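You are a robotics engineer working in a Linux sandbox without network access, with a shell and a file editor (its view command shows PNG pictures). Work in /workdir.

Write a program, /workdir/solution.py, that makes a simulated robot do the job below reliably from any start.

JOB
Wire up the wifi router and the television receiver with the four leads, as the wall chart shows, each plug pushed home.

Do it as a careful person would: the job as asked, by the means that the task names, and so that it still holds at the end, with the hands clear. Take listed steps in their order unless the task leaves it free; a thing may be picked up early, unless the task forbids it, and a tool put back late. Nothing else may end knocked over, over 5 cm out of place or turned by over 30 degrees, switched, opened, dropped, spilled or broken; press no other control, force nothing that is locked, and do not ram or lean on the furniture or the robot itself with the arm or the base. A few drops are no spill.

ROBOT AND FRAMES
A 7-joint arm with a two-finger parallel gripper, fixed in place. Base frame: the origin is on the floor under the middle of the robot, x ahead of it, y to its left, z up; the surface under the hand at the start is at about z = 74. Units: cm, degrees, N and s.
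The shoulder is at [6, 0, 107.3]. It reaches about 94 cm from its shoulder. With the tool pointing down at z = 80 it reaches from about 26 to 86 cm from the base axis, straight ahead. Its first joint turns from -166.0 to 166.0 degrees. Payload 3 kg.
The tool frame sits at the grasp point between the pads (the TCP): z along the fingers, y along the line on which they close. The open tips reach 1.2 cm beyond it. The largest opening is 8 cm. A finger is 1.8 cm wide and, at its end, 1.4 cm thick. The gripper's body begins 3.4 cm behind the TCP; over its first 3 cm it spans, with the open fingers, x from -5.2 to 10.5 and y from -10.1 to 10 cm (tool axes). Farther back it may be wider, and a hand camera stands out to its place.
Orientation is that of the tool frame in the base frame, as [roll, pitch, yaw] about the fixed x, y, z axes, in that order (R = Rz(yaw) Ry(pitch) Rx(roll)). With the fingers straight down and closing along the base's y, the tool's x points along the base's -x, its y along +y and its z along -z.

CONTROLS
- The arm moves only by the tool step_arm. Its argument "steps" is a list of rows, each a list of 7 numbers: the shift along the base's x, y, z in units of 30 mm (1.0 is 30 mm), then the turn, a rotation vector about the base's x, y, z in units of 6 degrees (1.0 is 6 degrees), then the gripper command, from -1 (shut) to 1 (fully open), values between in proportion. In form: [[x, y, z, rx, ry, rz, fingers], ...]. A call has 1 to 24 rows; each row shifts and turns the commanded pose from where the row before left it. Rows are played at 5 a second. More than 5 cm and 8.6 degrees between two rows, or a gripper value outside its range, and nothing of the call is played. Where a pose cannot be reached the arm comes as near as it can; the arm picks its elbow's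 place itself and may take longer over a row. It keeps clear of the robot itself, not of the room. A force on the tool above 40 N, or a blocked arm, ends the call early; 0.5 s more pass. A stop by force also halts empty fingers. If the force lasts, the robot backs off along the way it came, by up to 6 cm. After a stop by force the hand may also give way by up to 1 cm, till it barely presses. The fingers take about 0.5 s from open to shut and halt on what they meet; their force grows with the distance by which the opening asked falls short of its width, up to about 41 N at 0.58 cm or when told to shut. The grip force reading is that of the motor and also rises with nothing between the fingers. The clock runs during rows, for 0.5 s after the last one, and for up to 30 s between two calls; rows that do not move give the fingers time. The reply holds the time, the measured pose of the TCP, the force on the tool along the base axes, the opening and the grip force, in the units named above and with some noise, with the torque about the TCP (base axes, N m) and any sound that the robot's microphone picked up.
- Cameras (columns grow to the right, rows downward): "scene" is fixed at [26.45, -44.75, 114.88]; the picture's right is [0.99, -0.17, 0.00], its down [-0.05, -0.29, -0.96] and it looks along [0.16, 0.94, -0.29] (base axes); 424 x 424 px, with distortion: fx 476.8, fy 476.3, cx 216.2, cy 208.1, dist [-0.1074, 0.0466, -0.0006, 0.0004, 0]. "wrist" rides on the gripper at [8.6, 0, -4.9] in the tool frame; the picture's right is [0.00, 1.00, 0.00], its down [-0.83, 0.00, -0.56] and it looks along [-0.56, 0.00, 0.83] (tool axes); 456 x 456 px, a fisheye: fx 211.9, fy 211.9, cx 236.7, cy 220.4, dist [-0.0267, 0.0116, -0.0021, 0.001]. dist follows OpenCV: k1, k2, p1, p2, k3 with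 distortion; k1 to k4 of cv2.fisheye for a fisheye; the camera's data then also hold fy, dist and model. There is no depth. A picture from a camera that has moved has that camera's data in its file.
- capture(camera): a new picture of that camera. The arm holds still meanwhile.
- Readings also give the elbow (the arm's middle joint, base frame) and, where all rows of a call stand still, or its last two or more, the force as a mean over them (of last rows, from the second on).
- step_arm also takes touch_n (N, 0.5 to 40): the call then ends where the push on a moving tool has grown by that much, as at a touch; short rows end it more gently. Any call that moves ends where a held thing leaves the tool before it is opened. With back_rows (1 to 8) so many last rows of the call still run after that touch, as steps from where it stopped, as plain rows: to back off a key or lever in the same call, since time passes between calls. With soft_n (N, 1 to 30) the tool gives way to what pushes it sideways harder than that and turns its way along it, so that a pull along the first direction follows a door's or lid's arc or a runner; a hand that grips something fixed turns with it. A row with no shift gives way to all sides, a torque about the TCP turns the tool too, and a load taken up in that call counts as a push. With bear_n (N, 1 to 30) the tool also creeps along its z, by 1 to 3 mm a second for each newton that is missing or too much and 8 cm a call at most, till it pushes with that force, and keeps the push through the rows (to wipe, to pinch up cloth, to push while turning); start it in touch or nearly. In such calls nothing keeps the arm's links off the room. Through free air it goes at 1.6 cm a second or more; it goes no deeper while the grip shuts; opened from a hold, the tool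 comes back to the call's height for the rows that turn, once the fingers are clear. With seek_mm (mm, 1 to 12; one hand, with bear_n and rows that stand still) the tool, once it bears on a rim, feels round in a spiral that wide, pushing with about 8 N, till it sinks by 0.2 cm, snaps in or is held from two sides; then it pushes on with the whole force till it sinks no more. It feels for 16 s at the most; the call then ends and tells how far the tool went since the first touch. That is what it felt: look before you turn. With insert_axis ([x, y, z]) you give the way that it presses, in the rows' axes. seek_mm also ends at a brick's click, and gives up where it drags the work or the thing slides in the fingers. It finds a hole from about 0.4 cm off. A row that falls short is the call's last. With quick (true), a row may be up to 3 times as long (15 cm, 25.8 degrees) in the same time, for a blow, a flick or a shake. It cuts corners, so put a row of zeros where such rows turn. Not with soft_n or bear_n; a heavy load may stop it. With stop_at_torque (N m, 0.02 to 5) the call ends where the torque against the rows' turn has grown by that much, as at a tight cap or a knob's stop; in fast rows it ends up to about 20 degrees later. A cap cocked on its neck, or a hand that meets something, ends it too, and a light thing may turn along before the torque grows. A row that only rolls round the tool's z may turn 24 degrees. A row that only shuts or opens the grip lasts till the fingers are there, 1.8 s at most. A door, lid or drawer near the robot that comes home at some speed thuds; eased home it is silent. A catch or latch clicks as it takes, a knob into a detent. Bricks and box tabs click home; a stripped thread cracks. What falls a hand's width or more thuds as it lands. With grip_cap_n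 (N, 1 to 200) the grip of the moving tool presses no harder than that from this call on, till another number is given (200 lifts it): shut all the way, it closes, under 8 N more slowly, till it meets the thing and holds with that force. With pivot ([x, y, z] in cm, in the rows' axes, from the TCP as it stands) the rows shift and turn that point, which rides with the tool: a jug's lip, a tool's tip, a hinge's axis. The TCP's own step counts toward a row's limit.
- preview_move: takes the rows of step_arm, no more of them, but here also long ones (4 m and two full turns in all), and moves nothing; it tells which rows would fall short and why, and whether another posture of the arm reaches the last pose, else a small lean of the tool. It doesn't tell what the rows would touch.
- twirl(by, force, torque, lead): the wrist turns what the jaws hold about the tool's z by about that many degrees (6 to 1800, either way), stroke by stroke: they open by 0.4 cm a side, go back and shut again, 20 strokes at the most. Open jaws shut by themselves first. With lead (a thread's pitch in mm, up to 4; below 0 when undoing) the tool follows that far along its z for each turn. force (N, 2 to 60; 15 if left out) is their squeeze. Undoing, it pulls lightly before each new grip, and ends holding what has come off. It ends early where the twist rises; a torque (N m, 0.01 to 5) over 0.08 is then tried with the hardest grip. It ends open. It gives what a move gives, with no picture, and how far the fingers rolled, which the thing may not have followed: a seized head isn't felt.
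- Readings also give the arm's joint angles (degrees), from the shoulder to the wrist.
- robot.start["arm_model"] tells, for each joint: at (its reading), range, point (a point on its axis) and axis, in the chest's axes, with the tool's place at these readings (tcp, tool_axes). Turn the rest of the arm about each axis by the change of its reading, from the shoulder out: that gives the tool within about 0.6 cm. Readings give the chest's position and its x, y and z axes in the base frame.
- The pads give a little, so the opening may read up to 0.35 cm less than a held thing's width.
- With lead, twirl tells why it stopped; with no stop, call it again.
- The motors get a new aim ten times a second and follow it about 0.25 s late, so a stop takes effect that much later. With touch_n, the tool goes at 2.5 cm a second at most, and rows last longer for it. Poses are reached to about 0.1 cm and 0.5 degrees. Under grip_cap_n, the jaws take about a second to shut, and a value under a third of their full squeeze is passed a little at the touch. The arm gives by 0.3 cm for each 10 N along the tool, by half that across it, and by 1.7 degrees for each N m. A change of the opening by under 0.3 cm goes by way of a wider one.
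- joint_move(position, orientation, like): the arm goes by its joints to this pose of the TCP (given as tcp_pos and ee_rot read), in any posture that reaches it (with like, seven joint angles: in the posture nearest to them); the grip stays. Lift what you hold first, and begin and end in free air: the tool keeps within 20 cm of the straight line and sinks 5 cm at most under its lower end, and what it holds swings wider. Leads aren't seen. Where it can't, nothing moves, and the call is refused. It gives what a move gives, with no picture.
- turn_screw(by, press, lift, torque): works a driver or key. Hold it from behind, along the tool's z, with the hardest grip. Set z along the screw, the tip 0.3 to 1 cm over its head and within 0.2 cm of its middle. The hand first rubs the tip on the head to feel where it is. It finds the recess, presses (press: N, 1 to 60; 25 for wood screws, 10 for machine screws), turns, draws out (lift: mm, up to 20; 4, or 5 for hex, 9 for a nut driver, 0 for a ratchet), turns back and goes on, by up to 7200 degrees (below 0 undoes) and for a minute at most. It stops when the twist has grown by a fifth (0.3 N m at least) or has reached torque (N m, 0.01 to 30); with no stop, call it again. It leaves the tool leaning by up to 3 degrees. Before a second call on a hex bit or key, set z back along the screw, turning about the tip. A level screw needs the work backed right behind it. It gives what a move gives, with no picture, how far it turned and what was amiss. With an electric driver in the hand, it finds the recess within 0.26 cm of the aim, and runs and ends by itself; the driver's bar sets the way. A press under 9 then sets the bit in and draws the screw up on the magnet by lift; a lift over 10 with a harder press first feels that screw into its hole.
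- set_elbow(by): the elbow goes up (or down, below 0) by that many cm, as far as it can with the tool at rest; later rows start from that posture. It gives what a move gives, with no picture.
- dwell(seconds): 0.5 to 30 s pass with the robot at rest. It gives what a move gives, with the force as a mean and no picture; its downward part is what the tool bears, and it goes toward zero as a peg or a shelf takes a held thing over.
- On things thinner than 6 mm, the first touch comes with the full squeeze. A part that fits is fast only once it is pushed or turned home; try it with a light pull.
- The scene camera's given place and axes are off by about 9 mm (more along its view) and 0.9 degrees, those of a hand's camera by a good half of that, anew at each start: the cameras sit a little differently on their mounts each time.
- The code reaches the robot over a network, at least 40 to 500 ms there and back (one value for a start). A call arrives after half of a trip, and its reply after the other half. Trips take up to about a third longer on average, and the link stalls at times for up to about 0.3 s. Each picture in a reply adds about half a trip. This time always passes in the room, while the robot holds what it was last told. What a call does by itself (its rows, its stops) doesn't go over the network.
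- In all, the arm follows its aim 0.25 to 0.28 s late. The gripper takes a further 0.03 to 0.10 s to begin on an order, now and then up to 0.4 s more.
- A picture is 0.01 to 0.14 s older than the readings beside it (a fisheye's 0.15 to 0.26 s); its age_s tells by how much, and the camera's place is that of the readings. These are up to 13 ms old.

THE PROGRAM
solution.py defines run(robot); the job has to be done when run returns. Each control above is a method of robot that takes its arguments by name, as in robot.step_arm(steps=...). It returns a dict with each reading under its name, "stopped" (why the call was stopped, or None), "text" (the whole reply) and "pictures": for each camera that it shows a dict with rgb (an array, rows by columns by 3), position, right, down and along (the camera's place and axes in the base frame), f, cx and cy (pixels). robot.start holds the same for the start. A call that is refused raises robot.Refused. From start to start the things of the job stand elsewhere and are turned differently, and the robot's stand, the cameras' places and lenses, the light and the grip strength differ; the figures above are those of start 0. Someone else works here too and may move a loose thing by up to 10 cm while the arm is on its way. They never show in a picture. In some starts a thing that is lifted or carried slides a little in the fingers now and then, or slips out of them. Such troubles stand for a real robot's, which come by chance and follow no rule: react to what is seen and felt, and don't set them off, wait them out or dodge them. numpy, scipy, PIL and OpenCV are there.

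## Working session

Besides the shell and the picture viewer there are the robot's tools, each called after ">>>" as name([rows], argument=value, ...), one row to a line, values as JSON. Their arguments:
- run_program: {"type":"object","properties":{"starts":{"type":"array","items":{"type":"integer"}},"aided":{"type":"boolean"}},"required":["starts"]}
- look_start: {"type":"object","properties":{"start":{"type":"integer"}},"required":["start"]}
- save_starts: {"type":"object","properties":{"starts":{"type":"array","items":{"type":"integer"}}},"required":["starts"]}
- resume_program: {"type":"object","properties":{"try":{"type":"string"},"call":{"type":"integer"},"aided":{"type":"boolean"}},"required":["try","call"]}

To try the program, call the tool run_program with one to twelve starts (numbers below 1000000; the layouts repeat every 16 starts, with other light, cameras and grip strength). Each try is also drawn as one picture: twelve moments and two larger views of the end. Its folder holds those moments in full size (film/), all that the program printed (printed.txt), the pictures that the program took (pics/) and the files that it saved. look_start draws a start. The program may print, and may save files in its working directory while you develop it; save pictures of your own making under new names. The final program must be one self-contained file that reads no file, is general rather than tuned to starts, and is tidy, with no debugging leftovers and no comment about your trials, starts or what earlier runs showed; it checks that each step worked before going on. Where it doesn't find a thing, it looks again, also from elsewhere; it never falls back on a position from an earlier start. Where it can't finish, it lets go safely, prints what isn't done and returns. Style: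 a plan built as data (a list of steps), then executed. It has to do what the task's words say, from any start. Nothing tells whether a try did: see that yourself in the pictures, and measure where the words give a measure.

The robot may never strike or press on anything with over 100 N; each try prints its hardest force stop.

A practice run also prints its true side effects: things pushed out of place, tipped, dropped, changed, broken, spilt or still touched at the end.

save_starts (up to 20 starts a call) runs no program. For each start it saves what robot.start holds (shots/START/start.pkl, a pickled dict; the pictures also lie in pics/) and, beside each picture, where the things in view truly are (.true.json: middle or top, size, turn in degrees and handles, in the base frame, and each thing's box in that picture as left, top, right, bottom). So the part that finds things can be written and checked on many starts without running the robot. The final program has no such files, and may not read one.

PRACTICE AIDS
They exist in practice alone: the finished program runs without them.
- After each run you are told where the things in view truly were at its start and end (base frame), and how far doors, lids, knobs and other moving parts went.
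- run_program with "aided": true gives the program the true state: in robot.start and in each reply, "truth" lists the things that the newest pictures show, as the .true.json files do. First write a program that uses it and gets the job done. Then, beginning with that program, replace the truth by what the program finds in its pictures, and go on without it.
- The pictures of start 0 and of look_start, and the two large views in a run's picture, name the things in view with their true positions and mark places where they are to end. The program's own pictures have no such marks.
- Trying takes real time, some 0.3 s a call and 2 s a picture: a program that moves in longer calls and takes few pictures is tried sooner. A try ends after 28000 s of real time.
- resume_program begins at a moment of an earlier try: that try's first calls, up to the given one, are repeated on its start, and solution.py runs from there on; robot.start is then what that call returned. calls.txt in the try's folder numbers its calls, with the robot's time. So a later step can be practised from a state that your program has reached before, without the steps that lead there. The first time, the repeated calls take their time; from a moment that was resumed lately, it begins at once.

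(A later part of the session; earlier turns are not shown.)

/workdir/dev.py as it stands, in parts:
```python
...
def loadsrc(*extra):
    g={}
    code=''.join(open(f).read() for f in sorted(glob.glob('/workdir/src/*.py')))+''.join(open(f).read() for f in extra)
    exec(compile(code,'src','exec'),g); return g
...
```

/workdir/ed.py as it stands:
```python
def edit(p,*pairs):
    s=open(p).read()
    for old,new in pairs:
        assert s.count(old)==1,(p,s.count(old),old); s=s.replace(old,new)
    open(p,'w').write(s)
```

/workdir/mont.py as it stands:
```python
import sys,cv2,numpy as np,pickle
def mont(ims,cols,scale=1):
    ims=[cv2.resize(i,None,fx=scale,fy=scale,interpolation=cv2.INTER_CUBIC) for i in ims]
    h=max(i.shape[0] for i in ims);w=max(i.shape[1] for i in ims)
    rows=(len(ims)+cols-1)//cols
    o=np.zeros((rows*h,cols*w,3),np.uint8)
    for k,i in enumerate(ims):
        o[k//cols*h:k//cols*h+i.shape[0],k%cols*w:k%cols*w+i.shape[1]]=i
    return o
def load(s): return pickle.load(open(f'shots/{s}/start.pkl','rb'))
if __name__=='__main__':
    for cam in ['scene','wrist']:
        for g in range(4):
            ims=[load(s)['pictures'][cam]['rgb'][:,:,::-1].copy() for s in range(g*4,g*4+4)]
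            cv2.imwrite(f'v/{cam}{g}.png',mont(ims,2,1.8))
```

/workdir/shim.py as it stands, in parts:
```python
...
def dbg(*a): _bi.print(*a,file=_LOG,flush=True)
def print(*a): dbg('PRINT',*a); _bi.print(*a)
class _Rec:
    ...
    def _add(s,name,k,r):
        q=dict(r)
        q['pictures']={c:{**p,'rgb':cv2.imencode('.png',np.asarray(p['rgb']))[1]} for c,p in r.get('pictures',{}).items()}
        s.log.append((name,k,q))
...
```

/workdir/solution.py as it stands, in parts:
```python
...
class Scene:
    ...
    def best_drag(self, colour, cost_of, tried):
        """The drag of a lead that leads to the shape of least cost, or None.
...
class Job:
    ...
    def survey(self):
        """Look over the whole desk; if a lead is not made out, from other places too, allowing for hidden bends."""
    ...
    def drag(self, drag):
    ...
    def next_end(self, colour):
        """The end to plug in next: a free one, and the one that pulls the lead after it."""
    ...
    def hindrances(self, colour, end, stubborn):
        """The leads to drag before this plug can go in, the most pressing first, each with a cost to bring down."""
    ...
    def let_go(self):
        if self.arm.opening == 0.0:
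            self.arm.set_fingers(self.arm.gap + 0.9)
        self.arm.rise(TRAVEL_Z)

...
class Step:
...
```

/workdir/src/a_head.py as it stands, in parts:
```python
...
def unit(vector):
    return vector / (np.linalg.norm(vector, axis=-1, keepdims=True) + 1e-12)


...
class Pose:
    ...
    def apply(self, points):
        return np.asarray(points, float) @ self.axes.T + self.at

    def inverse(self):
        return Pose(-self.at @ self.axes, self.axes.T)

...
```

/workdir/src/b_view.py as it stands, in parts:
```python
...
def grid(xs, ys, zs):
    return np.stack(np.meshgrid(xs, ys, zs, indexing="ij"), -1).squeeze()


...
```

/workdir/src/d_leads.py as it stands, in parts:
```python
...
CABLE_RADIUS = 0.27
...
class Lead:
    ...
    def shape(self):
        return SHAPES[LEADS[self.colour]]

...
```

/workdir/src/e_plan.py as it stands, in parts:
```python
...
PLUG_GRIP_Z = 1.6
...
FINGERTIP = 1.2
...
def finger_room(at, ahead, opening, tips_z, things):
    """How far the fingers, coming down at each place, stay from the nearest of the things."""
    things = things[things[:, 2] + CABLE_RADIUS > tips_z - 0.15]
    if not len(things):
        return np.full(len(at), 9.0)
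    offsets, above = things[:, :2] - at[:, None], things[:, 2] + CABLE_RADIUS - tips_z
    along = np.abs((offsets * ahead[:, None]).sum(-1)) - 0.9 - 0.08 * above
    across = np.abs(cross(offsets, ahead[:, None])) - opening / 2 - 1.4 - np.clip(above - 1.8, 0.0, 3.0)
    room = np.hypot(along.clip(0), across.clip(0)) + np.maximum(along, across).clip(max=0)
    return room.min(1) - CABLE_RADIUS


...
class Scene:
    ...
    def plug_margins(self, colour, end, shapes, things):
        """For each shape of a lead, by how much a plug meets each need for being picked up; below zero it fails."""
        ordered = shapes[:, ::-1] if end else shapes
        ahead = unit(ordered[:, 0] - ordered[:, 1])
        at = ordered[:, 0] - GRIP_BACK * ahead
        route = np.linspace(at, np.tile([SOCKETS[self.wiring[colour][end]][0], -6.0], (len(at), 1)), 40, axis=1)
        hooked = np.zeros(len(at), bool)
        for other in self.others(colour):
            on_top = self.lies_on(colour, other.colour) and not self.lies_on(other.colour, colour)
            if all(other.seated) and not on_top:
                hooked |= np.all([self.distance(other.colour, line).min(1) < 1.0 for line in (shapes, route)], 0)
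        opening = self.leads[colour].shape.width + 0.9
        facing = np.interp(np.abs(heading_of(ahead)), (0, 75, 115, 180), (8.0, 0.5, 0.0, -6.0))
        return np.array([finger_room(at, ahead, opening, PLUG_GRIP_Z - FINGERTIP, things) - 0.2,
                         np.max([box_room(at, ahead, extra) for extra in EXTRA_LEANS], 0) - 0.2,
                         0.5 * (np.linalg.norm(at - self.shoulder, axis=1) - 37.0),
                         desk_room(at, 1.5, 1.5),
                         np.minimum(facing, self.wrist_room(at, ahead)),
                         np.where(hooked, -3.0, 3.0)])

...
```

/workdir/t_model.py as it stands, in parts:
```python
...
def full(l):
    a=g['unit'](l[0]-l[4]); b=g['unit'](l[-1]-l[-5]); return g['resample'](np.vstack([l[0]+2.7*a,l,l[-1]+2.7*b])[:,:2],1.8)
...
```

View /workdir/v/a.png

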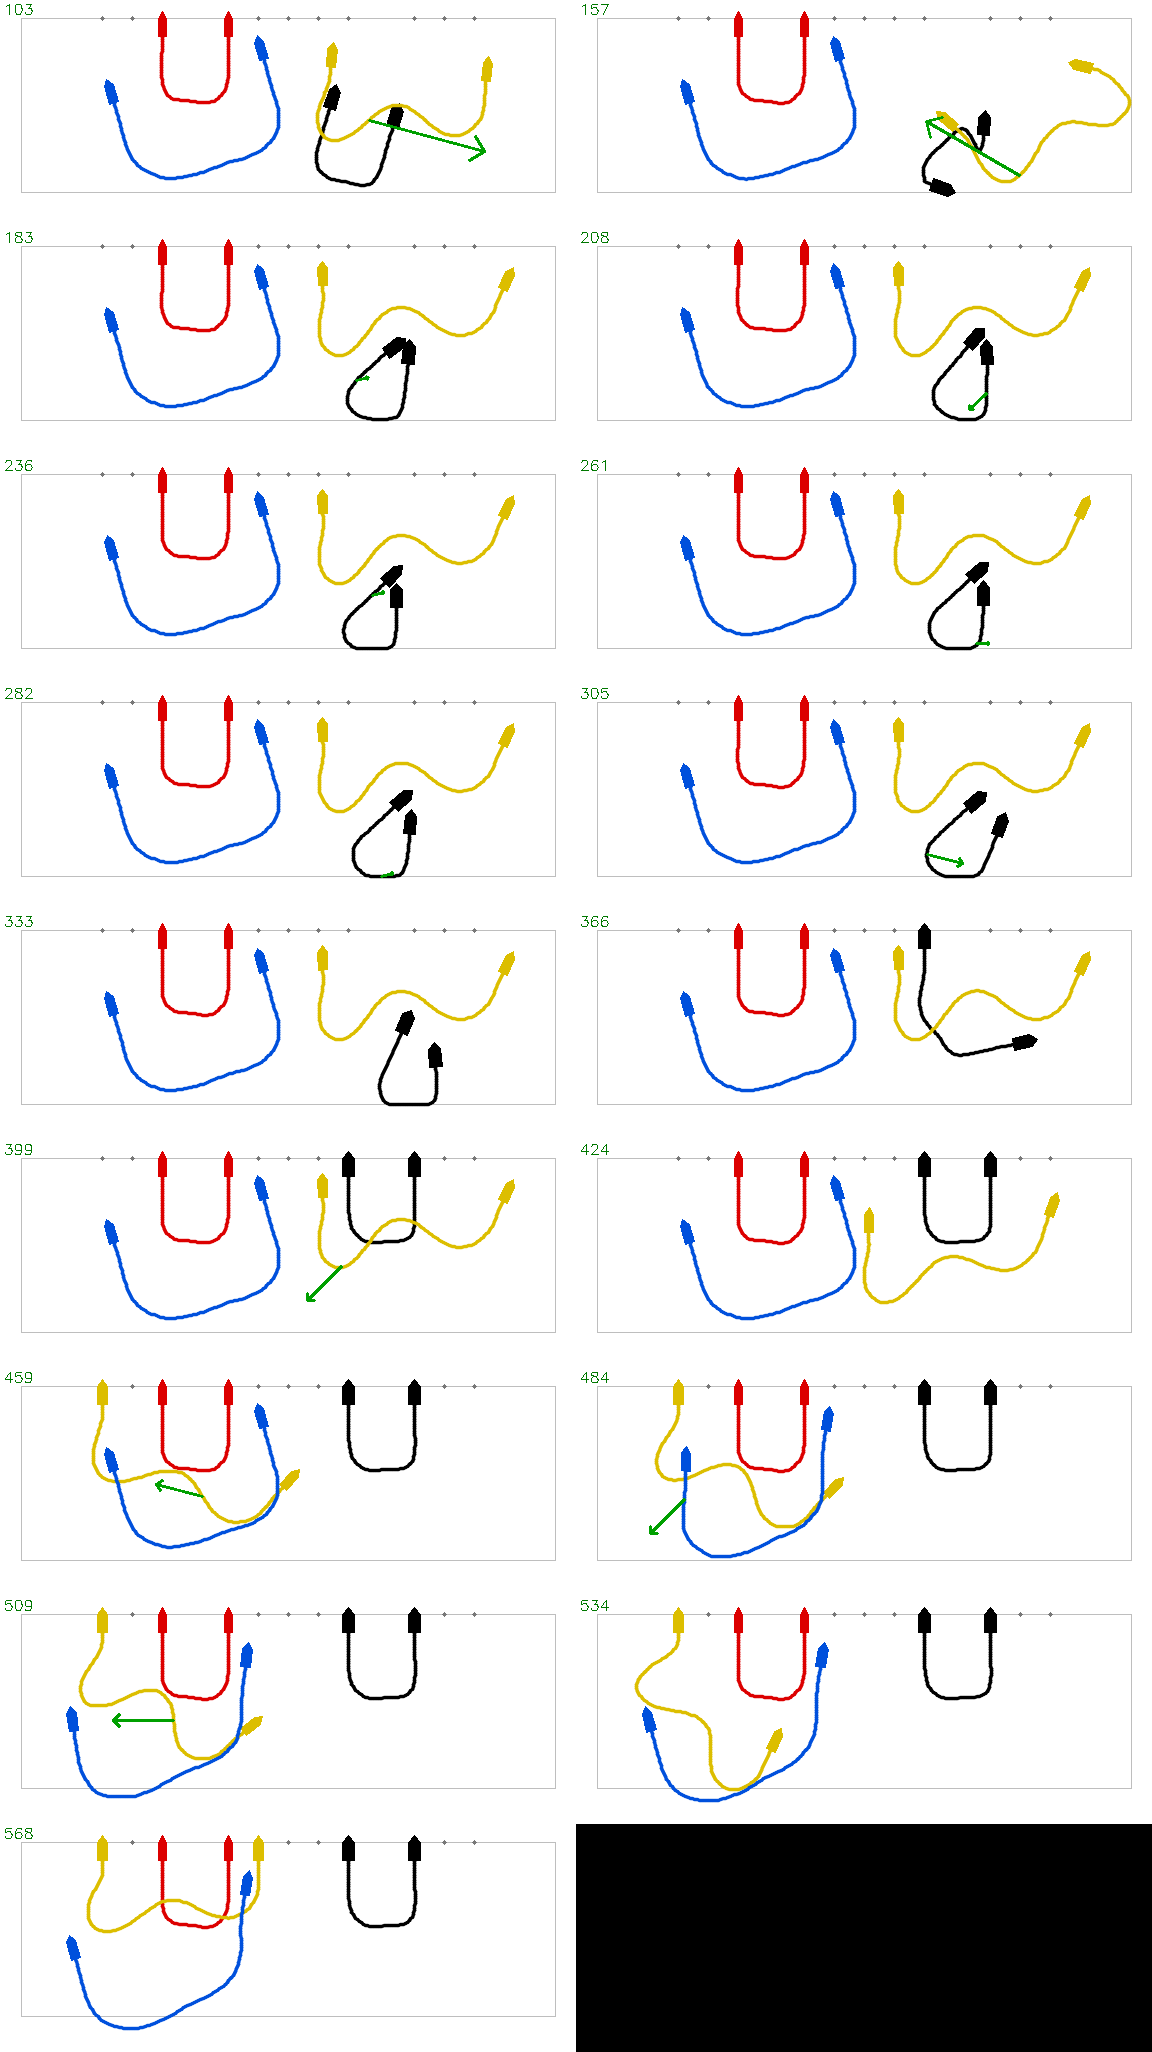

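```bash
cd /workdir && python - <<'E'
from ed import edit
edit('src/e_plan.py',
("""    \"\"\"How far the fingers, coming down at each place, stay from the nearest of the things.\"\"\"
    things = things[things[:, 2] + CABLE_RADIUS > tips_z - 0.15]
    if not len(things):
        return np.full(len(at), 9.0)
    offsets, above = things[:, :2] - at[:, None], things[:, 2] + CABLE_RADIUS - tips_z
""","""    \"\"\"How far the fingers, coming down at each place, stay from the nearest thing (of one set, or of a set each).\"\"\"
    offsets, above = things[..., :2] - at[:, None], things[..., 2] + CABLE_RADIUS - tips_z
"""),
("""    return room.min(1) - CABLE_RADIUS
""","""    return np.where(above > -0.15, room - CABLE_RADIUS, 9.0).min(1)


def rest_of_lead(shapes, plug):
    \"\"\"For each shape of a lead, points on its last plug and on the cable, but for the stretch at its first plug.\"\"\"
    ahead = unit(shapes[:, -1:] - shapes[:, -2:-1])
    across, along = grid(np.array([-1, 1]) * (plug.width / 2 - CABLE_RADIUS), [-1.2, 0.4, 2.0], 0).reshape(-1, 3).T[:2]
    body = shapes[:, -1:] + along[:, None] * ahead + across[:, None] * ahead[..., ::-1] * [1, -1]
    points = np.hstack([shapes[:, 3:], body])
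    return np.dstack([points, np.full(points.shape[:2], 2 * CABLE_RADIUS)])
"""),
("""        opening = self.leads[colour].shape.width + 0.9
""","""        plug = self.leads[colour].shape
        room = np.minimum(*(finger_room(at, ahead, plug.width + 0.9, PLUG_GRIP_Z - FINGERTIP, points)
                            for points in (things, rest_of_lead(ordered, plug))))
"""),
("""        return np.array([finger_room(at, ahead, opening, PLUG_GRIP_Z - FINGERTIP, things) - 0.2,
""","""        return np.array([room - 0.2,
"""))
E
python t_next.py 021_start139:183:black 021_start139:236:black 021_start155:194:black 021_start155:244:black 020_start123:129:black 021_start139:103:black
```

```text
021_start139:183:black [] end 0 free False [-0.6  8.2  3.9 10.4  2.7  3. ] lean 0.0
     black still_awkward (array([ 19.4, -24.3,   0.3]), 4.0, 0.0, array([ 3.5, -2. ]))
021_start139:236:black [] end 0 free False [-1.   9.   3.8 10.3  3.4  3. ] lean 0.0
     black still_awkward (array([ 18. , -25.1,   0.3]), 4.0, 0.0, array([12.,  0.]))
021_start155:194:black ['yel>blu'] end 1 free False [-0.9 10.4  4.6 12.7  7.   3. ] lean 0.0
     black still_awkward (array([ 15.6, -22.4,   0.3]), 4.0, 0.0, array([ 5.2, -3. ]))
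021_start155:244:black ['yel>blu'] end 0 free False [-1.1  6.6  5.5 14.3  4.7  3. ] lean 0.0
     black still_awkward (array([ 19.7, -22.4,   0.3]), 4.0, 0.0, array([ 5.8, -1.6]))
020_start123:129:black ['yel>bla', 'yel>bla'] end 0 free False [-0.7 15.8  2.5  7.2  6.7  3. ] lean 0.0
     yellow still_on_top (array([ 29.9, -25.9,   0.3]), 4.0, 0.0, array([-15.6,   9. ]))
021_start139:103:black ['yel>bla'] end 1 free False [-0.5 12.3  4.1 10.5  6.4  3. ] lean 0.0
     yellow still_on_top (array([ 13.4, -16.9,   0.3]), 4.0, 0.0, array([19.3, -5.2]))
```

View /workdir/v/a.png

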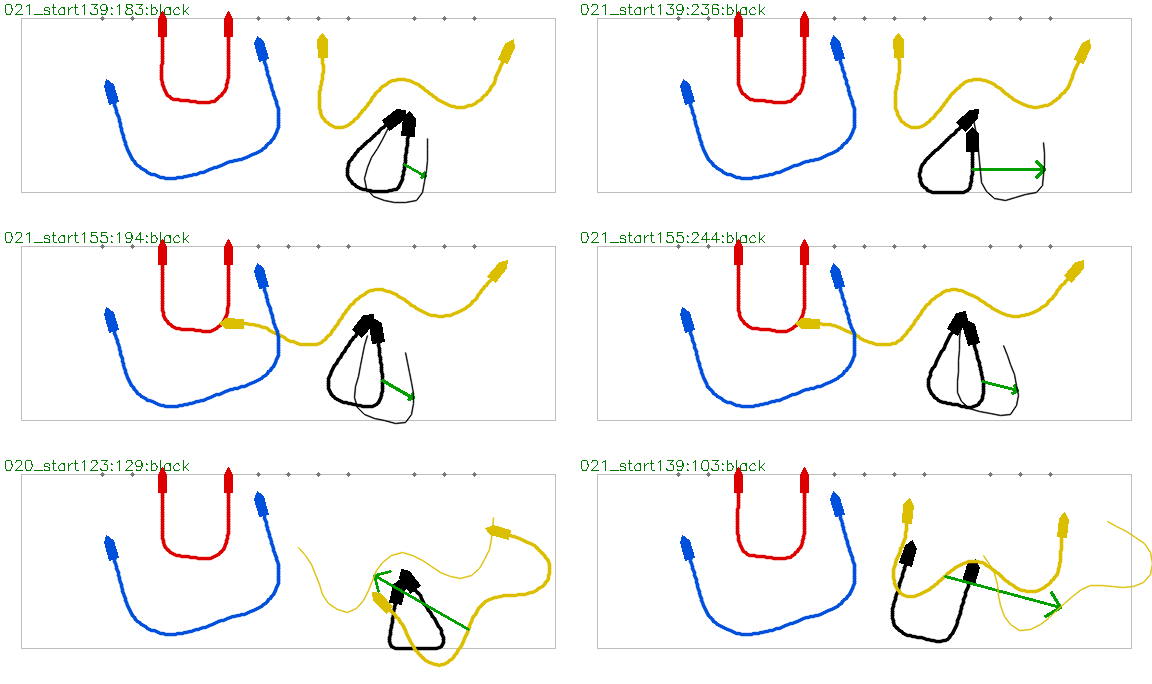

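```bash
cd /workdir && cat > exp_lift.py <<'E'

import os as _os, re as _re
def _exp(job):
    a=job.arm
    try:
        for k in range(100):
            try: _os.mkdir('/tmp/explock_%d'%k); break
            except FileExistsError: pass
    except Exception as e: dbg(e); k=int(a.robot.start['pictures']['scene']['f']*1000)
    dbg('cwd',_os.getcwd(),'k',k)
    k%=6
    e=job.next_end('black'); h=next(job.hindrances('black',e,False)); d=job.scene.best_drag(*h,[])
    lift,shift=[(8,d.shift),(12,d.shift),(16,d.shift),(8,np.array([18.,-1.])),(12,np.array([18.,-1.])),(12,np.array([0.,9.]))][k]
    d=replace(d,lift=float(lift),shift=shift)
    mv=a.move
    def move(*p,**o):
        if len(p)==7:
            mv(p[0],**o); a.robot.capture(camera='scene'); mv(*p[1:4],**o); a.robot.capture(camera='scene'); r=mv(*p[4:],**o); a.robot.capture(camera='scene'); return r
        return mv(*p,**o)
    a.move=move
    job.drag(d); job.let_go(); job.survey()
def wiring_plan(job): return [Step('exp',_exp,(job,))]
E
rm -rf /tmp/explock_*; cat src/*.py shim.py exp_lift.py > solution.py
```

```text
(no output)
```

>>> run_program(starts=[11,27,43,59,75,91,107,123], aided=true)

```text
start 11: the program ran to its end; ended at 110 s after 67 calls; force stops 0; side effects: none; picture: runs/022_start11/film.png
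truly, at the start (base frame, cm): yellow lead middle [46.6, 20.7, 74.3]; yellow plug middle [46.3, 35.1, 74.7], turned -50.0 degrees; yellow plug middle [63.0, 15.1, 74.7], turned -50.0 degrees; blue lead middle [21.5, 39.8, 74.3]; blue plug middle [16.0, 56.7, 74.7], turned -29.0 degrees; blue plug middle [38.8, 44.1, 74.7], turned -29.0 degrees; red lead middle [19.2, 43.4, 74.3]; red plug middle [23.4, 52.6, 74.6], turned -57.0 degrees; red plug middle [29.4, 43.4, 74.6], turned -57.0 degrees; black lead middle [36.2, 20.9, 74.3]; black plug middle [41.2, 29.9, 74.6], turned -62.0 degrees; black plug middle [46.4, 20.2, 74.7], turned -62.0 degrees
truly, at the end (base frame, cm): yellow lead middle [55.8, 8.9, 74.6]; yellow plug middle [47.9, 22.1, 75.1], turned -11.0 degrees; yellow plug middle [63.8, 13.8, 74.7], turned 44.0 degrees; blue lead middle [21.5, 39.8, 74.3]; blue plug middle [16.0, 56.7, 74.7], turned -29.0 degrees; blue plug middle [38.8, 44.1, 74.7], turned -29.0 degrees; red lead middle [19.2, 43.4, 74.3]; red plug middle [23.4, 52.6, 74.6], turned -57.0 degrees; red plug middle [29.4, 43.4, 74.6], turned -57.0 degrees; black lead middle [36.1, 20.7, 74.3]; black plug middle [41.2, 29.9, 74.6], turned -62.0 degrees; black plug middle [46.7, 18.4, 74.6], turned -73.0 degrees
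Not done: the red plug is not seen home in router POWER; the red plug is not seen home in panel POWER; the black plug is not seen home in panel SCREEN; the black plug is not seen home in receiver VIDEO; the yellow plug is not seen home in router WAN; the yellow plug is not seen home in panel WIFI; the blue plug is not seen home in panel FILMS; the blue plug is not seen home in receiver LAN

start 27: the program ran to its end; ended at 111 s after 67 calls; force stops 0; side effects: none; picture: runs/022_start27/film.png
truly, at the start (base frame, cm): yellow lead middle [46.6, 20.7, 74.3]; yellow plug middle [46.3, 35.1, 74.7], turned -50.0 degrees; yellow plug middle [63.0, 15.1, 74.7], turned -50.0 degrees; blue lead middle [21.5, 39.8, 74.3]; blue plug middle [16.0, 56.7, 74.7], turned -29.0 degrees; blue plug middle [38.8, 44.1, 74.7], turned -29.0 degrees; red lead middle [19.2, 43.4, 74.3]; red plug middle [23.4, 52.6, 74.6], turned -57.0 degrees; red plug middle [29.4, 43.4, 74.6], turned -57.0 degrees; black lead middle [36.2, 20.9, 74.3]; black plug middle [41.2, 29.9, 74.6], turned -62.0 degrees; black plug middle [46.4, 20.2, 74.7], turned -62.0 degrees
truly, at the end (base frame, cm): yellow lead middle [56.0, 7.7, 74.5]; yellow plug middle [45.8, 20.7, 76.1], turned 0.0 degrees; yellow plug middle [63.4, 12.7, 74.7], turned 54.0 degrees; blue lead middle [21.5, 39.8, 74.3]; blue plug middle [16.0, 56.7, 74.7], turned -29.0 degrees; blue plug middle [38.8, 44.1, 74.7], turned -29.0 degrees; red lead middle [19.2, 43.4, 74.3]; red plug middle [23.4, 52.6, 74.6], turned -57.0 degrees; red plug middle [29.4, 43.4, 74.6], turned -57.0 degrees; black lead middle [36.1, 20.8, 74.3]; black plug middle [41.2, 29.9, 74.6], turned -62.0 degrees; black plug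 middle [46.4, 19.6, 74.6], turned -63.0 degrees
Not done: the red plug is not seen home in router POWER; the red plug is not seen home in panel POWER; the black plug is not seen home in panel SCREEN; the black plug is not seen home in receiver VIDEO; the yellow plug is not seen home in router WAN; the yellow plug is not seen home in panel WIFI; the blue plug is not seen home in panel FILMS; the blue plug is not seen home in receiver LAN

start 43: the program ran to its end; ended at 127 s after 67 calls; force stops 0; side effects: none; picture: runs/022_start43/film.png
truly, at the start (base frame, cm): yellow lead middle [46.6, 20.7, 74.3]; yellow plug middle [46.3, 35.1, 74.7], turned -50.0 degrees; yellow plug middle [63.0, 15.1, 74.7], turned -50.0 degrees; blue lead middle [21.5, 39.8, 74.3]; blue plug middle [16.0, 56.7, 74.7], turned -29.0 degrees; blue plug middle [38.8, 44.1, 74.7], turned -29.0 degrees; red lead middle [19.2, 43.4, 74.3]; red plug middle [23.4, 52.6, 74.6], turned -57.0 degrees; red plug middle [29.4, 43.4, 74.6], turned -57.0 degrees; black lead middle [36.2, 20.9, 74.3]; black plug middle [41.2, 29.9, 74.6], turned -62.0 degrees; black plug middle [46.4, 20.2, 74.7], turned -62.0 degrees
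truly, at the end (base frame, cm): yellow lead middle [55.8, 5.6, 74.3]; yellow plug middle [44.1, 17.2, 75.0], turned 4.0 degrees; yellow plug middle [63.5, 11.6, 74.7], turned 52.0 degrees; blue lead middle [21.5, 39.8, 74.3]; blue plug middle [16.0, 56.7, 74.7], turned -29.0 degrees; blue plug middle [38.8, 44.1, 74.7], turned -29.0 degrees; red lead middle [19.2, 43.4, 74.3]; red plug middle [23.4, 52.6, 74.6], turned -57.0 degrees; red plug middle [29.4, 43.4, 74.6], turned -57.0 degrees; black lead middle [36.4, 21.1, 74.3]; black plug middle [41.2, 29.8, 74.6], turned -60.0 degrees; black plug middle [47.0, 20.1, 74.6], turned -72.0 degrees
Not done: the red plug is not seen home in router POWER; the red plug is not seen home in panel POWER; the black plug is not seen home in panel SCREEN; the black plug is not seen home in receiver VIDEO; the yellow plug is not seen home in router WAN; the yellow plug is not seen home in panel WIFI; the blue plug is not seen home in panel FILMS; the blue plug is not seen home in receiver LAN

start 59: the program ran to its end; ended at 130 s after 67 calls; force stops 1, the hardest at 40 N; side effects: none; picture: runs/022_start59/film.png
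truly, at the start (base frame, cm): yellow lead middle [46.6, 20.7, 74.3]; yellow plug middle [46.3, 35.1, 74.7], turned -50.0 degrees; yellow plug middle [63.0, 15.1, 74.7], turned -50.0 degrees; blue lead middle [21.5, 39.8, 74.3]; blue plug middle [16.0, 56.7, 74.7], turned -29.0 degrees; blue plug middle [38.8, 44.1, 74.7], turned -29.0 degrees; red lead middle [19.2, 43.4, 74.3]; red plug middle [23.4, 52.6, 74.6], turned -57.0 degrees; red plug middle [29.4, 43.4, 74.6], turned -57.0 degrees; black lead middle [36.2, 20.9, 74.3]; black plug middle [41.2, 29.9, 74.6], turned -62.0 degrees; black plug middle [46.4, 20.2, 74.7], turned -62.0 degrees
truly, at the end (base frame, cm): yellow lead middle [58.2, 10.0, 74.3]; yellow plug middle [49.5, 24.5, 74.7], turned -3.0 degrees; yellow plug middle [65.8, 13.8, 74.7], turned 47.0 degrees; blue lead middle [21.5, 39.8, 74.3]; blue plug middle [16.0, 56.7, 74.7], turned -29.0 degrees; blue plug middle [38.8, 44.1, 74.7], turned -29.0 degrees; red lead middle [19.2, 43.4, 74.3]; red plug middle [23.4, 52.6, 74.6], turned -57.0 degrees; red plug middle [29.4, 43.4, 74.6], turned -57.0 degrees; black lead middle [36.2, 20.9, 74.3]; black plug middle [41.2, 29.9, 74.6], turned -62.0 degrees; black plug middle [46.4, 19.8, 74.6], turned -63.0 degrees
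Not done: the red plug is not seen home in router POWER; the red plug is not seen home in panel POWER; the black plug is not seen home in panel SCREEN; the black plug is not seen home in receiver VIDEO; the yellow plug is not seen home in router WAN; the yellow plug is not seen home in panel WIFI; the blue plug is not seen home in panel FILMS; the blue plug is not seen home in receiver LAN

start 75: the program ran to its end; ended at 132 s after 67 calls; force stops 0; side effects: none; picture: runs/022_start75/film.png
truly, at the start (base frame, cm): yellow lead middle [46.6, 20.7, 74.3]; yellow plug middle [46.3, 35.1, 74.7], turned -50.0 degrees; yellow plug middle [63.0, 15.1, 74.7], turned -50.0 degrees; blue lead middle [21.5, 39.8, 74.3]; blue plug middle [16.0, 56.7, 74.7], turned -29.0 degrees; blue plug middle [38.8, 44.1, 74.7], turned -29.0 degrees; red lead middle [19.2, 43.4, 74.3]; red plug middle [23.4, 52.6, 74.6], turned -57.0 degrees; red plug middle [29.4, 43.4, 74.6], turned -57.0 degrees; black lead middle [36.2, 20.9, 74.3]; black plug middle [41.2, 29.9, 74.6], turned -62.0 degrees; black plug middle [46.4, 20.2, 74.7], turned -62.0 degrees
truly, at the end (base frame, cm): yellow lead middle [58.2, 7.3, 74.3]; yellow plug middle [51.4, 18.0, 74.7], turned -16.0 degrees; yellow plug middle [62.6, 13.5, 74.7], turned 69.0 degrees; blue lead middle [21.5, 39.8, 74.3]; blue plug middle [16.0, 56.7, 74.7], turned -29.0 degrees; blue plug middle [38.8, 44.1, 74.7], turned -29.0 degrees; red lead middle [19.2, 43.4, 74.3]; red plug middle [23.4, 52.6, 74.6], turned -57.0 degrees; red plug middle [29.4, 43.4, 74.6], turned -57.0 degrees; black lead middle [36.1, 20.9, 74.3]; black plug middle [41.2, 29.9, 74.6], turned -62.0 degrees; black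 plug middle [46.2, 19.8, 74.6], turned -62.0 degrees
Not done: the red plug is not seen home in router POWER; the red plug is not seen home in panel POWER; the black plug is not seen home in panel SCREEN; the black plug is not seen home in receiver VIDEO; the yellow plug is not seen home in router WAN; the yellow plug is not seen home in panel WIFI; the blue plug is not seen home in panel FILMS; the blue plug is not seen home in receiver LAN

start 91: the program ran to its end; ended at 110 s after 67 calls; force stops 0; side effects: none; picture: runs/022_start91/film.png
truly, at the start (base frame, cm): yellow lead middle [46.6, 20.7, 74.3]; yellow plug middle [46.3, 35.1, 74.7], turned -50.0 degrees; yellow plug middle [63.0, 15.1, 74.7], turned -50.0 degrees; blue lead middle [21.5, 39.8, 74.3]; blue plug middle [16.0, 56.7, 74.7], turned -29.0 degrees; blue plug middle [38.8, 44.1, 74.7], turned -29.0 degrees; red lead middle [19.2, 43.4, 74.3]; red plug middle [23.4, 52.6, 74.6], turned -57.0 degrees; red plug middle [29.4, 43.4, 74.6], turned -57.0 degrees; black lead middle [36.2, 20.9, 74.3]; black plug middle [41.2, 29.9, 74.6], turned -62.0 degrees; black plug middle [46.4, 20.2, 74.7], turned -62.0 degrees
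truly, at the end (base frame, cm): yellow lead middle [58.3, 10.9, 74.3]; yellow plug middle [51.4, 25.5, 74.7], turned -13.0 degrees; yellow plug middle [64.7, 13.9, 74.7], turned 55.0 degrees; blue lead middle [21.5, 39.8, 74.3]; blue plug middle [16.0, 56.7, 74.7], turned -29.0 degrees; blue plug middle [38.8, 44.1, 74.7], turned -29.0 degrees; red lead middle [19.2, 43.4, 74.3]; red plug middle [23.4, 52.6, 74.6], turned -57.0 degrees; red plug middle [29.4, 43.4, 74.6], turned -57.0 degrees; black lead middle [36.1, 20.9, 74.3]; black plug middle [41.2, 29.9, 74.6], turned -62.0 degrees; black plug middle [46.2, 19.9, 74.6], turned -62.0 degrees
Not done: the red plug is not seen home in router POWER; the red plug is not seen home in panel POWER; the black plug is not seen home in panel SCREEN; the black plug is not seen home in receiver VIDEO; the yellow plug is not seen home in router WAN; the yellow plug is not seen home in panel WIFI; the blue plug is not seen home in panel FILMS; the blue plug is not seen home in receiver LAN

start 107: the program ran to its end; ended at 122 s after 67 calls; force stops 1, the hardest at 40 N; side effects: none; picture: runs/022_start107/film.png
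truly, at the start (base frame, cm): yellow lead middle [46.6, 20.7, 74.3]; yellow plug middle [46.3, 35.1, 74.7], turned -50.0 degrees; yellow plug middle [63.0, 15.1, 74.7], turned -50.0 degrees; blue lead middle [21.5, 39.8, 74.3]; blue plug middle [16.0, 56.7, 74.7], turned -29.0 degrees; blue plug middle [38.8, 44.1, 74.7], turned -29.0 degrees; red lead middle [19.2, 43.4, 74.3]; red plug middle [23.4, 52.6, 74.6], turned -57.0 degrees; red plug middle [29.4, 43.4, 74.6], turned -57.0 degrees; black lead middle [36.2, 20.9, 74.3]; black plug middle [41.2, 29.9, 74.6], turned -62.0 degrees; black plug middle [46.4, 20.2, 74.7], turned -62.0 degrees
truly, at the end (base frame, cm): yellow lead middle [48.2, 24.3, 74.4]; yellow plug middle [48.1, 38.6, 74.7], turned -52.0 degrees; blue lead middle [21.5, 39.8, 74.3]; blue plug middle [16.0, 56.7, 74.7], turned -29.0 degrees; blue plug middle [38.8, 44.1, 74.7], turned -29.0 degrees; red lead middle [19.2, 43.4, 74.3]; red plug middle [23.4, 52.6, 74.6], turned -57.0 degrees; red plug middle [29.4, 43.4, 74.6], turned -57.0 degrees; black lead middle [36.2, 20.9, 74.3]; black plug middle [41.2, 29.9, 74.6], turned -62.0 degrees; black plug middle [46.4, 20.2, 74.6], turned -62.0 degrees
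Not done: the red plug is not seen home in router POWER; the red plug is not seen home in panel POWER; the black plug is not seen home in panel SCREEN; the black plug is not seen home in receiver VIDEO; the yellow plug is not seen home in router WAN; the yellow plug is not seen home in panel WIFI; the blue plug is not seen home in panel FILMS; the blue plug is not seen home in receiver LAN

start 123: the program ran to its end; ended at 110 s after 67 calls; force stops 0; side effects: none; picture: runs/022_start123/film.png
truly, at the start (base frame, cm): yellow lead middle [46.6, 20.7, 74.3]; yellow plug middle [46.3, 35.1, 74.7], turned -50.0 degrees; yellow plug middle [63.0, 15.1, 74.7], turned -50.0 degrees; blue lead middle [21.5, 39.8, 74.3]; blue plug middle [16.0, 56.7, 74.7], turned -29.0 degrees; blue plug middle [38.8, 44.1, 74.7], turned -29.0 degrees; red lead middle [19.2, 43.4, 74.3]; red plug middle [23.4, 52.6, 74.6], turned -57.0 degrees; red plug middle [29.4, 43.4, 74.6], turned -57.0 degrees; black lead middle [36.2, 20.9, 74.3]; black plug middle [41.2, 29.9, 74.6], turned -62.0 degrees; black plug middle [46.4, 20.2, 74.7], turned -62.0 degrees
truly, at the end (base frame, cm): yellow lead middle [55.9, 8.8, 74.6]; yellow plug middle [47.9, 22.2, 75.1], turned -10.0 degrees; yellow plug middle [63.4, 13.3, 74.7], turned 50.0 degrees; blue lead middle [21.5, 39.8, 74.3]; blue plug middle [16.0, 56.7, 74.7], turned -29.0 degrees; blue plug middle [38.8, 44.1, 74.7], turned -29.0 degrees; red lead middle [19.2, 43.4, 74.3]; red plug middle [23.4, 52.6, 74.6], turned -57.0 degrees; red plug middle [29.4, 43.4, 74.6], turned -57.0 degrees; black lead middle [36.1, 20.7, 74.3]; black plug middle [41.2, 29.9, 74.6], turned -62.0 degrees; black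 plug middle [46.7, 18.4, 74.6], turned -72.0 degrees
Not done: the red plug is not seen home in router POWER; the red plug is not seen home in panel POWER; the black plug is not seen home in panel SCREEN; the black plug is not seen home in receiver VIDEO; the yellow plug is not seen home in router WAN; the yellow plug is not seen home in panel WIFI; the blue plug is not seen home in panel FILMS; the blue plug is not seen home in receiver LAN
```

```bash
cd /workdir && for s in 11 27 43 59 75 91 107 123; do echo == $s; grep -v "PRINT\|bench" runs/022_start$s/dbg.txt | tail -n +2| cut -c1-260; done; cat t_stops.py; python t_stops.py runs/022_start59 runs/022_start107
```

```text
== 11
cwd /workdir/runs/022_start11 k 6
   hindered black 1 False move yellow still_on_top [-0.5, 12.2, 4.1, 10.6, 6.4, 3.0]
[37 55s] drag ('yellow', [13.4, -16.9, 0.3], -49, 8.0, 0.0, [19.3, -5.2])
[67 110s] scene red -21,-10,0.7/-12,1,-2 -11,-12,0.6/-12,1,7 | bla 7,-14,0.6/-17,1,-21 19,-18,0.6/-26,3,-5 | yel 18,-15,1.1/34,-11,3 35,-9,0.8/94,10,2 | blu -30,-13,0.8/17,1,10 -5,-5,0.8/15,0,3 []
== 27
cwd /workdir/runs/022_start27 k 1
   hindered black 1 False move yellow still_on_top [-0.5, 12.3, 4.0, 10.6, 6.4, 3.0]
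[37 54s] drag ('yellow', [13.4, -16.9, 0.3], -48, 12.0, 0.0, [19.3, -5.2])
[67 111s] scene red -21,-10,0.7/-12,-1,-1 -11,-12,0.7/-12,1,0 | bla 7,-14,0.6/-17,-0,-19 18,-17,0.8/-18,9,-5 | yel 17,-17,2.1/45,1,3 35,-10,0.8/102,10,4 | blu -30,-13,0.8/16,0,11 -4,-5,0.8/16,2,6 ['yel>bla']
== 43
cwd /workdir/runs/022_start43 k 2
   hindered black 1 False move yellow still_on_top [-0.5, 12.2, 4.0, 10.6, 6.4, 3.0]
[37 61s] drag ('yellow', [13.4, -16.9, 0.3], -48, 16.0, 0.0, [19.3, -5.2])
[67 126s] scene red -21,-10,0.7/-12,1,-2 -11,-12,0.6/-12,0,8 | bla 7,-14,0.6/-16,1,-21 18,-16,0.5/-28,3,8 | yel 18,-21,1.0/49,4,-6 36,-11,0.8/100,8,7 | blu -30,-13,0.8/17,1,10 -5,-5,0.8/15,1,4 []
== 59
cwd /workdir/runs/022_start59 k 3
   hindered black 1 False move yellow still_on_top [-0.5, 12.2, 4.1, 10.5, 6.3, 3.0]
[37 66s] drag ('yellow', [13.4, -16.9, 0.4], -48, 8.0, 0.0, [18.0, -1.0])
     ! 42 stopped in row 1: the force on the tool passed its limit at 40 N (the readings are from after the stop); the commanded pose is now the measured one
[67 129s] scene red -21,-10,0.7/-12,0,-2 -11,-12,0.6/-12,0,4 | bla 7,-14,0.5/-17,0,-17 18,-17,0.6/-19,3,7 | yel 17,-12,0.8/41,2,-0 36,-8,0.8/94,7,-2 | blu -30,-13,0.8/17,1,10 -4,-5,0.8/15,1,4 []
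== 75
cwd /workdir/runs/022_start75 k 7
   hindered black 1 False move yellow still_on_top [-0.5, 12.3, 4.0, 10.6, 6.4, 3.0]
[37 64s] drag ('yellow', [10.7, -19.2, 0.4], -57, 12.0, 0.0, [23.2, -6.2])
[67 132s] scene red -21,-10,0.7/-12,2,-10 -11,-12,0.6/-12,0,7 | bla 7,-14,0.6/-17,0,-21 18,-17,0.6/-17,1,-14 | yel 23,-15,0.8/29,1,2 34,-10,0.9/118,15,-6 | blu -30,-13,0.8/17,1,9 -4,-5,0.8/15,1,2 []
== 91
cwd /workdir/runs/022_start91 k 4
   hindered black 1 False move yellow still_on_top [-0.5, 12.2, 4.1, 10.6, 6.4, 3.0]
[37 54s] drag ('yellow', [10.6, -19.1, 0.3], -55, 12.0, 0.0, [18.0, -1.0])
[67 109s] scene red -21,-10,0.7/-12,-0,-2 -11,-12,0.6/-12,0,0 | bla 7,-13,0.5/-17,0,-20 18,-17,0.5/-17,3,12 | yel 18,-10,0.8/32,2,-3 36,-8,0.7/102,7,1 | blu -29,-13,0.8/17,0,10 -4,-5,0.8/16,2,4 []
== 107
cwd /workdir/runs/022_start107 k 5
   hindered black 1 False move yellow still_on_top [-0.5, 12.2, 4.1, 10.5, 6.3, 3.0]
[37 62s] drag ('yellow', [13.4, -16.9, 0.3], -49, 12.0, 0.0, [0.0, 9.0])
     ! 49 stopped in row 11: the force on the tool passed its limit at 40 N (the readings are from after the stop); the commanded pose is now the measured one
[67 122s] scene red -21,-10,0.7/-12,0,-1 -11,-12,0.6/-12,0,2 | bla 7,-14,0.5/-16,-1,-16 18,-17,0.5/-17,1,10 | yel 6,-3,0.8/-7,2,4 33,-8,0.8/-23,1,-2 | blu -30,-13,0.8/16,1,10 -5,-5,0.8/16,0,4 ['yel>bla']
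== 123
cwd /workdir/runs/022_start123 k 0
   hindered black 1 False move yellow still_on_top [-0.5, 12.2, 4.1, 10.6, 6.4, 3.0]
[37 55s] drag ('yellow', [13.4, -16.9, 0.3], -48, 8.0, 0.0, [19.3, -5.2])
[67 110s] scene red -21,-10,0.7/-12,0,-1 -11,-12,0.6/-12,0,6 | bla 7,-14,0.5/-17,0,-20 19,-18,0.6/-26,4,-5 | yel 18,-15,1.1/35,-11,4 35,-10,0.8/97,9,7 | blu -30,-13,0.8/17,0,10 -5,-5,0.8/15,1,4 []
import pickle,sys,collections,numpy as np
for run in sys.argv[1:]:
    L=pickle.load(open(run+'/rec.pkl','rb')); c=collections.defaultdict(list)
    for i,(n,k,r) in enumerate(L):
        if r.get('stopped'): c[str(r['stopped']).split(':',1)[-1][:110]].append(i)
    print(run)
    for k,v in c.items(): print('   ',k,v)
    F=[(np.linalg.norm(r['force']),i) for i,(n,k,r) in enumerate(L) if 'force' in r]
    print('   largest',[(round(f,1),i) for f,i in sorted(F)[::-1][:4]])
runs/022_start59
     the force on the tool passed its limit at 40 N (the readings are from after the stop); the commanded pose is  [42]
   largest [(np.float64(1.5), 26), (np.float64(1.4), 10), (np.float64(1.4), 6), (np.float64(1.3), 16)]
runs/022_start107
     the force on the tool passed its limit at 40 N (the readings are from after the stop); the commanded pose is  [49]
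   largest [(np.float64(16.0), 49), (np.float64(1.6), 42), (np.float64(1.5), 53), (np.float64(1.2), 64)]
```

```bash
cd /workdir && cat t_calls.py; python t_calls.py runs/022_start59 38 44; python t_calls.py runs/022_start107 47 51; python - <<'E'
import pickle
L=pickle.load(open('runs/022_start59/rec.pkl','rb'))
for i in (40,41,42,43): print(i,L[i][0],{k:(v if k!='steps' else v[:3]) for k,v in L[i][1].items()},'\n',L[i][2]['text'][:700])
E
```

```text
import pickle,sys,numpy as np
from dev import loadsrc
g=loadsrc(); run=sys.argv[1]; L=pickle.load(open(run+'/rec.pkl','rb')); B=g['Pose'](*pickle.load(open(run+'/cal.pkl','rb'))[0])
for i in range(int(sys.argv[2]),int(sys.argv[3])+1):
    n,k,r=L[i]
    if n=='capture': continue
    p=B.inverse()@g['Pose'](np.array(r['tcp_pos'],float),g['turn']('xyz',r['ee_rot']))
    print(i,len(k.get('steps',[])),{a:b for a,b in k.items() if a not in('steps','insert_axis')},p.at.round(2),g['twist_of'](p.axes@g['hand_pose']((0,0,0)).axes.T).round(1),'F',(np.array(r['force'])@B.axes).round(1),'T',(np.array(r['ft_torque'])@B.axes).round(2),r['finger_gap'],str(r['stopped'])[:200])
38 13 {} [ 13.19 -16.92   5.6 ] [ -0.2  -0.1 -48.3] F [-0.1  0.1  0.2] T [ 0.01  0.   -0.02] 1.5 None
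40 8 {'touch_n': 4.0} [ 13.35 -16.84   1.77] [ -0.2  -0.1 -48.3] F [-0.6 -0.4 -0.5] T [-0.02  0.01  0.01] 1.5 None
41 8 {'touch_n': 4.0} [ 13.4  -16.76   1.23] [ -0.2  -0.1 -48.3] F [-0.5  0.1  0.6] T [ 0.01 -0.01  0.  ] 1.5 None
42 3 {} [ 13.38 -16.76   1.19] [ -0.1  -0.1 -48.3] F [ 0.1 -0.4  0.3] T [ 0.01 -0.04  0.  ] 0.57 stopped in row 1: the force on the tool passed its limit at 40 N (the readings are from after the stop); the commanded pose is now the measured one
43 9 {'touch_n': 4.0} [ 13.46 -17.     9.36] [ -0.2  -0.  -48.2] F [-0.1  0.3  0.4] T [0.01 0.   0.01] 0.29 None
47 6 {'touch_n': 4.0} [13.37 -7.78 13.25] [  0.    0.  -48.7] F [-0.2 -0.4  0. ] T [ 0.03 -0.01 -0.01] 0.36 None
49 12 {'touch_n': 4.0} [13.44 -7.7   4.21] [  0.4   0.4 -48.5] F [  2.  -11.6  10.9] T [1.31 0.69 0.57] 0.36 stopped in row 11: the force on the tool passed its limit at 40 N (the readings are from after the stop); the commanded pose is now the measured one
50 3 {} [13.41 -7.66  4.26] [  0.3   0.3 -48.4] F [ 0.2 -0.1 -0.1] T [ 0.01 -0.06  0.  ] 1.48 None
51 2 {} [13.23 -7.59  8.37] [  0.3   0.4 -48.4] F [-0.2 -0.4 -0.9] T [-0.01 -0.01 -0.05] 1.48 None
40 step_arm {'steps': [[0.002798443206271687, -0.003400059777924458, -0.14656010982536927, 0.002019004757660889, -0.0011614489755146086, -0.0009389700519064912, -0.625], [0.002798443206271687, -0.003400059777924458, -0.14656010982536927, 0.002019004757660889, -0.0011614489755146086, -0.0009389700519064912, -0.625], [0.002798443206271687, -0.003400059777924458, -0.14656010982536927, 0.002019004757660889, -0.0011614489755146086, -0.0009389700519064912, -0.625]], 'touch_n': 4.0} 
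 time_s: 77.3
tcp_pos: [43.38, 23.3, 75.82]
ee_rot: [-179.8, -0.1, 176.7]
force: [-0.7, 0.1, -0.5]
ft_torque: [-0.01, 0.02, 0.01]
finger_gap: 1.5
gripper_force: 0.1
joint angles: [49.7, 25.0, -12.7, 144.8, 25.8, 12.2, 16.2]
elbow: [20.66, 14.69, 132.66]
joints allow a turn about the tool's z of: [130.0, -290.0]
chest position: [0.02, -0.0, 107.29]
chest axes: [[1.0, 0.0, 0.0], [0.0, 1.0, 0.0], [0.0, 0.0, 1.0]]
41 step_arm {'steps': [[0.0, 0.0, -0.03999999999999962, 0.0, 0.0, 0.0, -0.625], [0.0, 0.0, -0.03999999999999962, 0.0, 0.0, 0.0, -0.625], [0.0, 0.0, -0.03999999999999962, 0.0, 0.0, 0.0, -0.625]], 'touch_n': 4.0} 
 time_s: 79.8
tcp_pos: [43.47, 23.32, 75.28]
ee_rot: [-179.8, -0.1, 176.7]
force: [-0.3, 0.4, 0.6]
mean force: [0.08, -0.15, 0.14]
ft_torque: [0.0, -0.01, 0.0]
finger_gap: 1.5
gripper_force: 0.1
joint angles: [49.0, 26.0, -11.9, 144.3, 26.3, 11.6, 15.7]
elbow: [20.97, 14.78, 131.99]
joints allow a turn about the tool's z of: [130.0, -290.0]
chest position: [0.02, -0.0, 107.29]
chest axes: [[1.0, 0.0, 0.0], [0.0, 1.0, 0.0], [0.0, 0.0, 1.0]]
42 step_arm {'steps': [[0.0, 0.0, 0.0, 0.0, 0.0, 0.0, -1.0], [0.0, 0.0, 0.0, 0.0, 0.0, 0.0, -1.0], [0.0, 0.0, 0.0, 0.0, 0.0, 0.0, -1.0]]} 
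 time_s: 80.9
tcp_pos: [43.46, 23.33, 75.24]
ee_rot: [-179.9, -0.1, 176.7]
force: [-0.2, -0.4, 0.3]
mean force: [-1.97, -0.52, 5.0]
ft_torque: [-0.02, -0.03, 0.0]
finger_gap: 0.57
gripper_force: 0.1
joint angles: [48.7, 26.0, -11.6, 144.2, 26.4, 11.5, 15.5]
elbow: [21.44, 14.78, 132.12]
joints allow a turn about the tool's z of: [130.0, -290.0]
chest position: [0.01, -0.0, 107.29]
chest axes: [[1.0, 0.0, 0.0001], [0.0, 1.0, 0.0], [-0.0001, 0.0, 1.0]]
stops so far: 1, the hardest at 40 N
stopped in row 1: the force on the tool passed its limit at 40 N (the readings are from after the stop); the commanded pose is now the measured one
43 step_arm {'steps': [[-0.004284249114776259, -0.005303809975569291, 0.30278202697712214, 0.0017406451078088513, -0.0019567480933663515, -0.0016676653154435095, -1.0], [-0.004284249114776259, -0.005303809975569291, 0.30278202697712214, 0.0017406451078088513, -0.0019567480933663515, -0.0016676653154435095, -1.0], [-0.004284249114776259, -0.005303809975569291, 0.30278202697712214, 0.0017406451078088513, -0.0019567480933663515, -0.0016676653154435095, -1.0]], 'touch_n': 4.0} 
 time_s: 85.0
tcp_pos: [43.35, 23.11, 83.41]
ee_rot: [-179.9, -0.2, 176.8]
force: [0.1, 0.3, 0.4]
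ft_torque: [0.01, -0.01, 0.01]
finger_gap: 0.29
gripper_force: 40.5
joint angles: [57.8, 11.1, -23.9, 148.6, 12.2, 21.8, 26.2]
elbow: [16.06, 9.36, 136.83]
joints allow a turn about the tool's z of: [130.0, -250.0]
chest position: [0.02, -0.0, 107.29]
chest axes: [[1.0, 0.0, 0.0], [0.0, 1.0, 0.0], [0.0, 0.0, 1.0]]
stops so far: 1, the hardest at 40 N
```

```bash
cd /workdir && cat > t_shut.py <<'E'
import pickle,sys,numpy as np,glob
from dev import loadsrc
g=loadsrc(); Z=[]
for run in sys.argv[1:]:
    try: L=pickle.load(open(run+'/rec.pkl','rb')); B=g['Pose'](*pickle.load(open(run+'/cal.pkl','rb'))[0])
    except Exception: continue
    z=lambda i:(B.inverse().apply(L[i][2]['tcp_pos']))[2]
    for i,(n,k,r) in enumerate(L):
        if n=='step_arm' and len(k['steps'])==3 and k['steps'][0][6]==-1 and L[i-1][2]['finger_gap']>r['finger_gap']+0.3 and not np.any(np.array(k['steps'])[:,:6]):
            cable=abs(L[i-1][2]['finger_gap']-1.5)<0.1
            Z.append((cable,z(i-1),z(i),z(i-2),run,i,L[i-1][2]['joint angles'][5],'40 N' in str(r['stopped'])))
        elif '40 N' in str(r.get('stopped')): print('other stop',run,i)
for cable in (True,False):
    a=np.array([t[1] for t in Z if t[0]==cable and t[1]<2.2]); print(cable,len(a),np.percentile(a,[0,1,5,25,50,75,95,100]).round(2))
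for t in sorted(Z,key=lambda t:t[1])[:12]+[t for t in Z if t[-1]]: print([round(v,2) if isinstance(v,float) else v for v in map(lambda v:float(v) if isinstance(v,np.floating) else v,t)])
E
python t_shut.py runs/013_* runs/015_* runs/018_* runs/020_* runs/021_* runs/022_*
```

```text
Traceback (most recent call last):
  File "/workdir/t_shut.py", line 11, in <module>
    Z.append((cable,z(i-1),z(i),z(i-2),run,i,L[i-1][2]['joint angles'][5],'40 N' in str(r['stopped'])))
                                ~^^^^^
  File "/workdir/t_shut.py", line 7, in <lambda>
    z=lambda i:(B.inverse().apply(L[i][2]['tcp_pos']))[2]
                                  ~~~~~~~^^^^^^^^^^^
KeyError: 'tcp_pos'
```

```bash
cd /workdir && sed -i "s/z=lambda i:(B.inverse().apply(L\[i\]\[2\]\['tcp_pos'\]))\[2\]/z=lambda i:(B.inverse().apply(L[i][2].get('tcp_pos',[0,0,0])))[2]/; s/L\[i-1\]\[2\]\['finger_gap'\]>/L[i-1][2].get('finger_gap',0)>/" t_shut.py && python t_shut.py runs/013_* runs/015_* runs/018_* runs/020_* runs/021_* runs/022_*
```

```text
other stop runs/015_start50 297
other stop runs/022_start107 49
True 194 [1.18 1.21 1.24 1.28 1.34 1.4  1.49 2.04]
False 372 [1.3  1.36 1.45 1.55 1.59 1.64 1.75 1.89]
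[True, 1.18, 1.19, -74.03, 'runs/013_start37', 164, 22.3, False]
[True, 1.18, 1.17, 1.78, 'runs/021_start150', 326, 18.9, False]
[True, 1.21, 1.21, -74.03, 'runs/015_start91', 511, 4.6, False]
[True, 1.21, 1.21, -74.02, 'runs/015_start78', 148, 18.0, False]
[True, 1.22, 1.22, -74.01, 'runs/013_start62', 72, 12.9, False]
[True, 1.22, 1.22, -74.01, 'runs/013_start40', 95, 11.8, False]
[True, 1.22, 1.23, 1.88, 'runs/020_start102', 418, 25.7, False]
[True, 1.23, 1.25, 1.85, 'runs/020_start104', 248, 9.5, False]
[True, 1.23, 1.22, -74.03, 'runs/015_start56', 348, 9.9, False]
[True, 1.23, 1.19, 1.77, 'runs/022_start59', 42, 11.6, True]
[True, 1.24, 1.24, 1.89, 'runs/020_start107', 187, 9.6, False]
[True, 1.24, 1.24, -74.03, 'runs/015_start91', 102, 10.8, False]
[True, 1.23, 1.19, 1.77, 'runs/022_start59', 42, 11.6, True]
```

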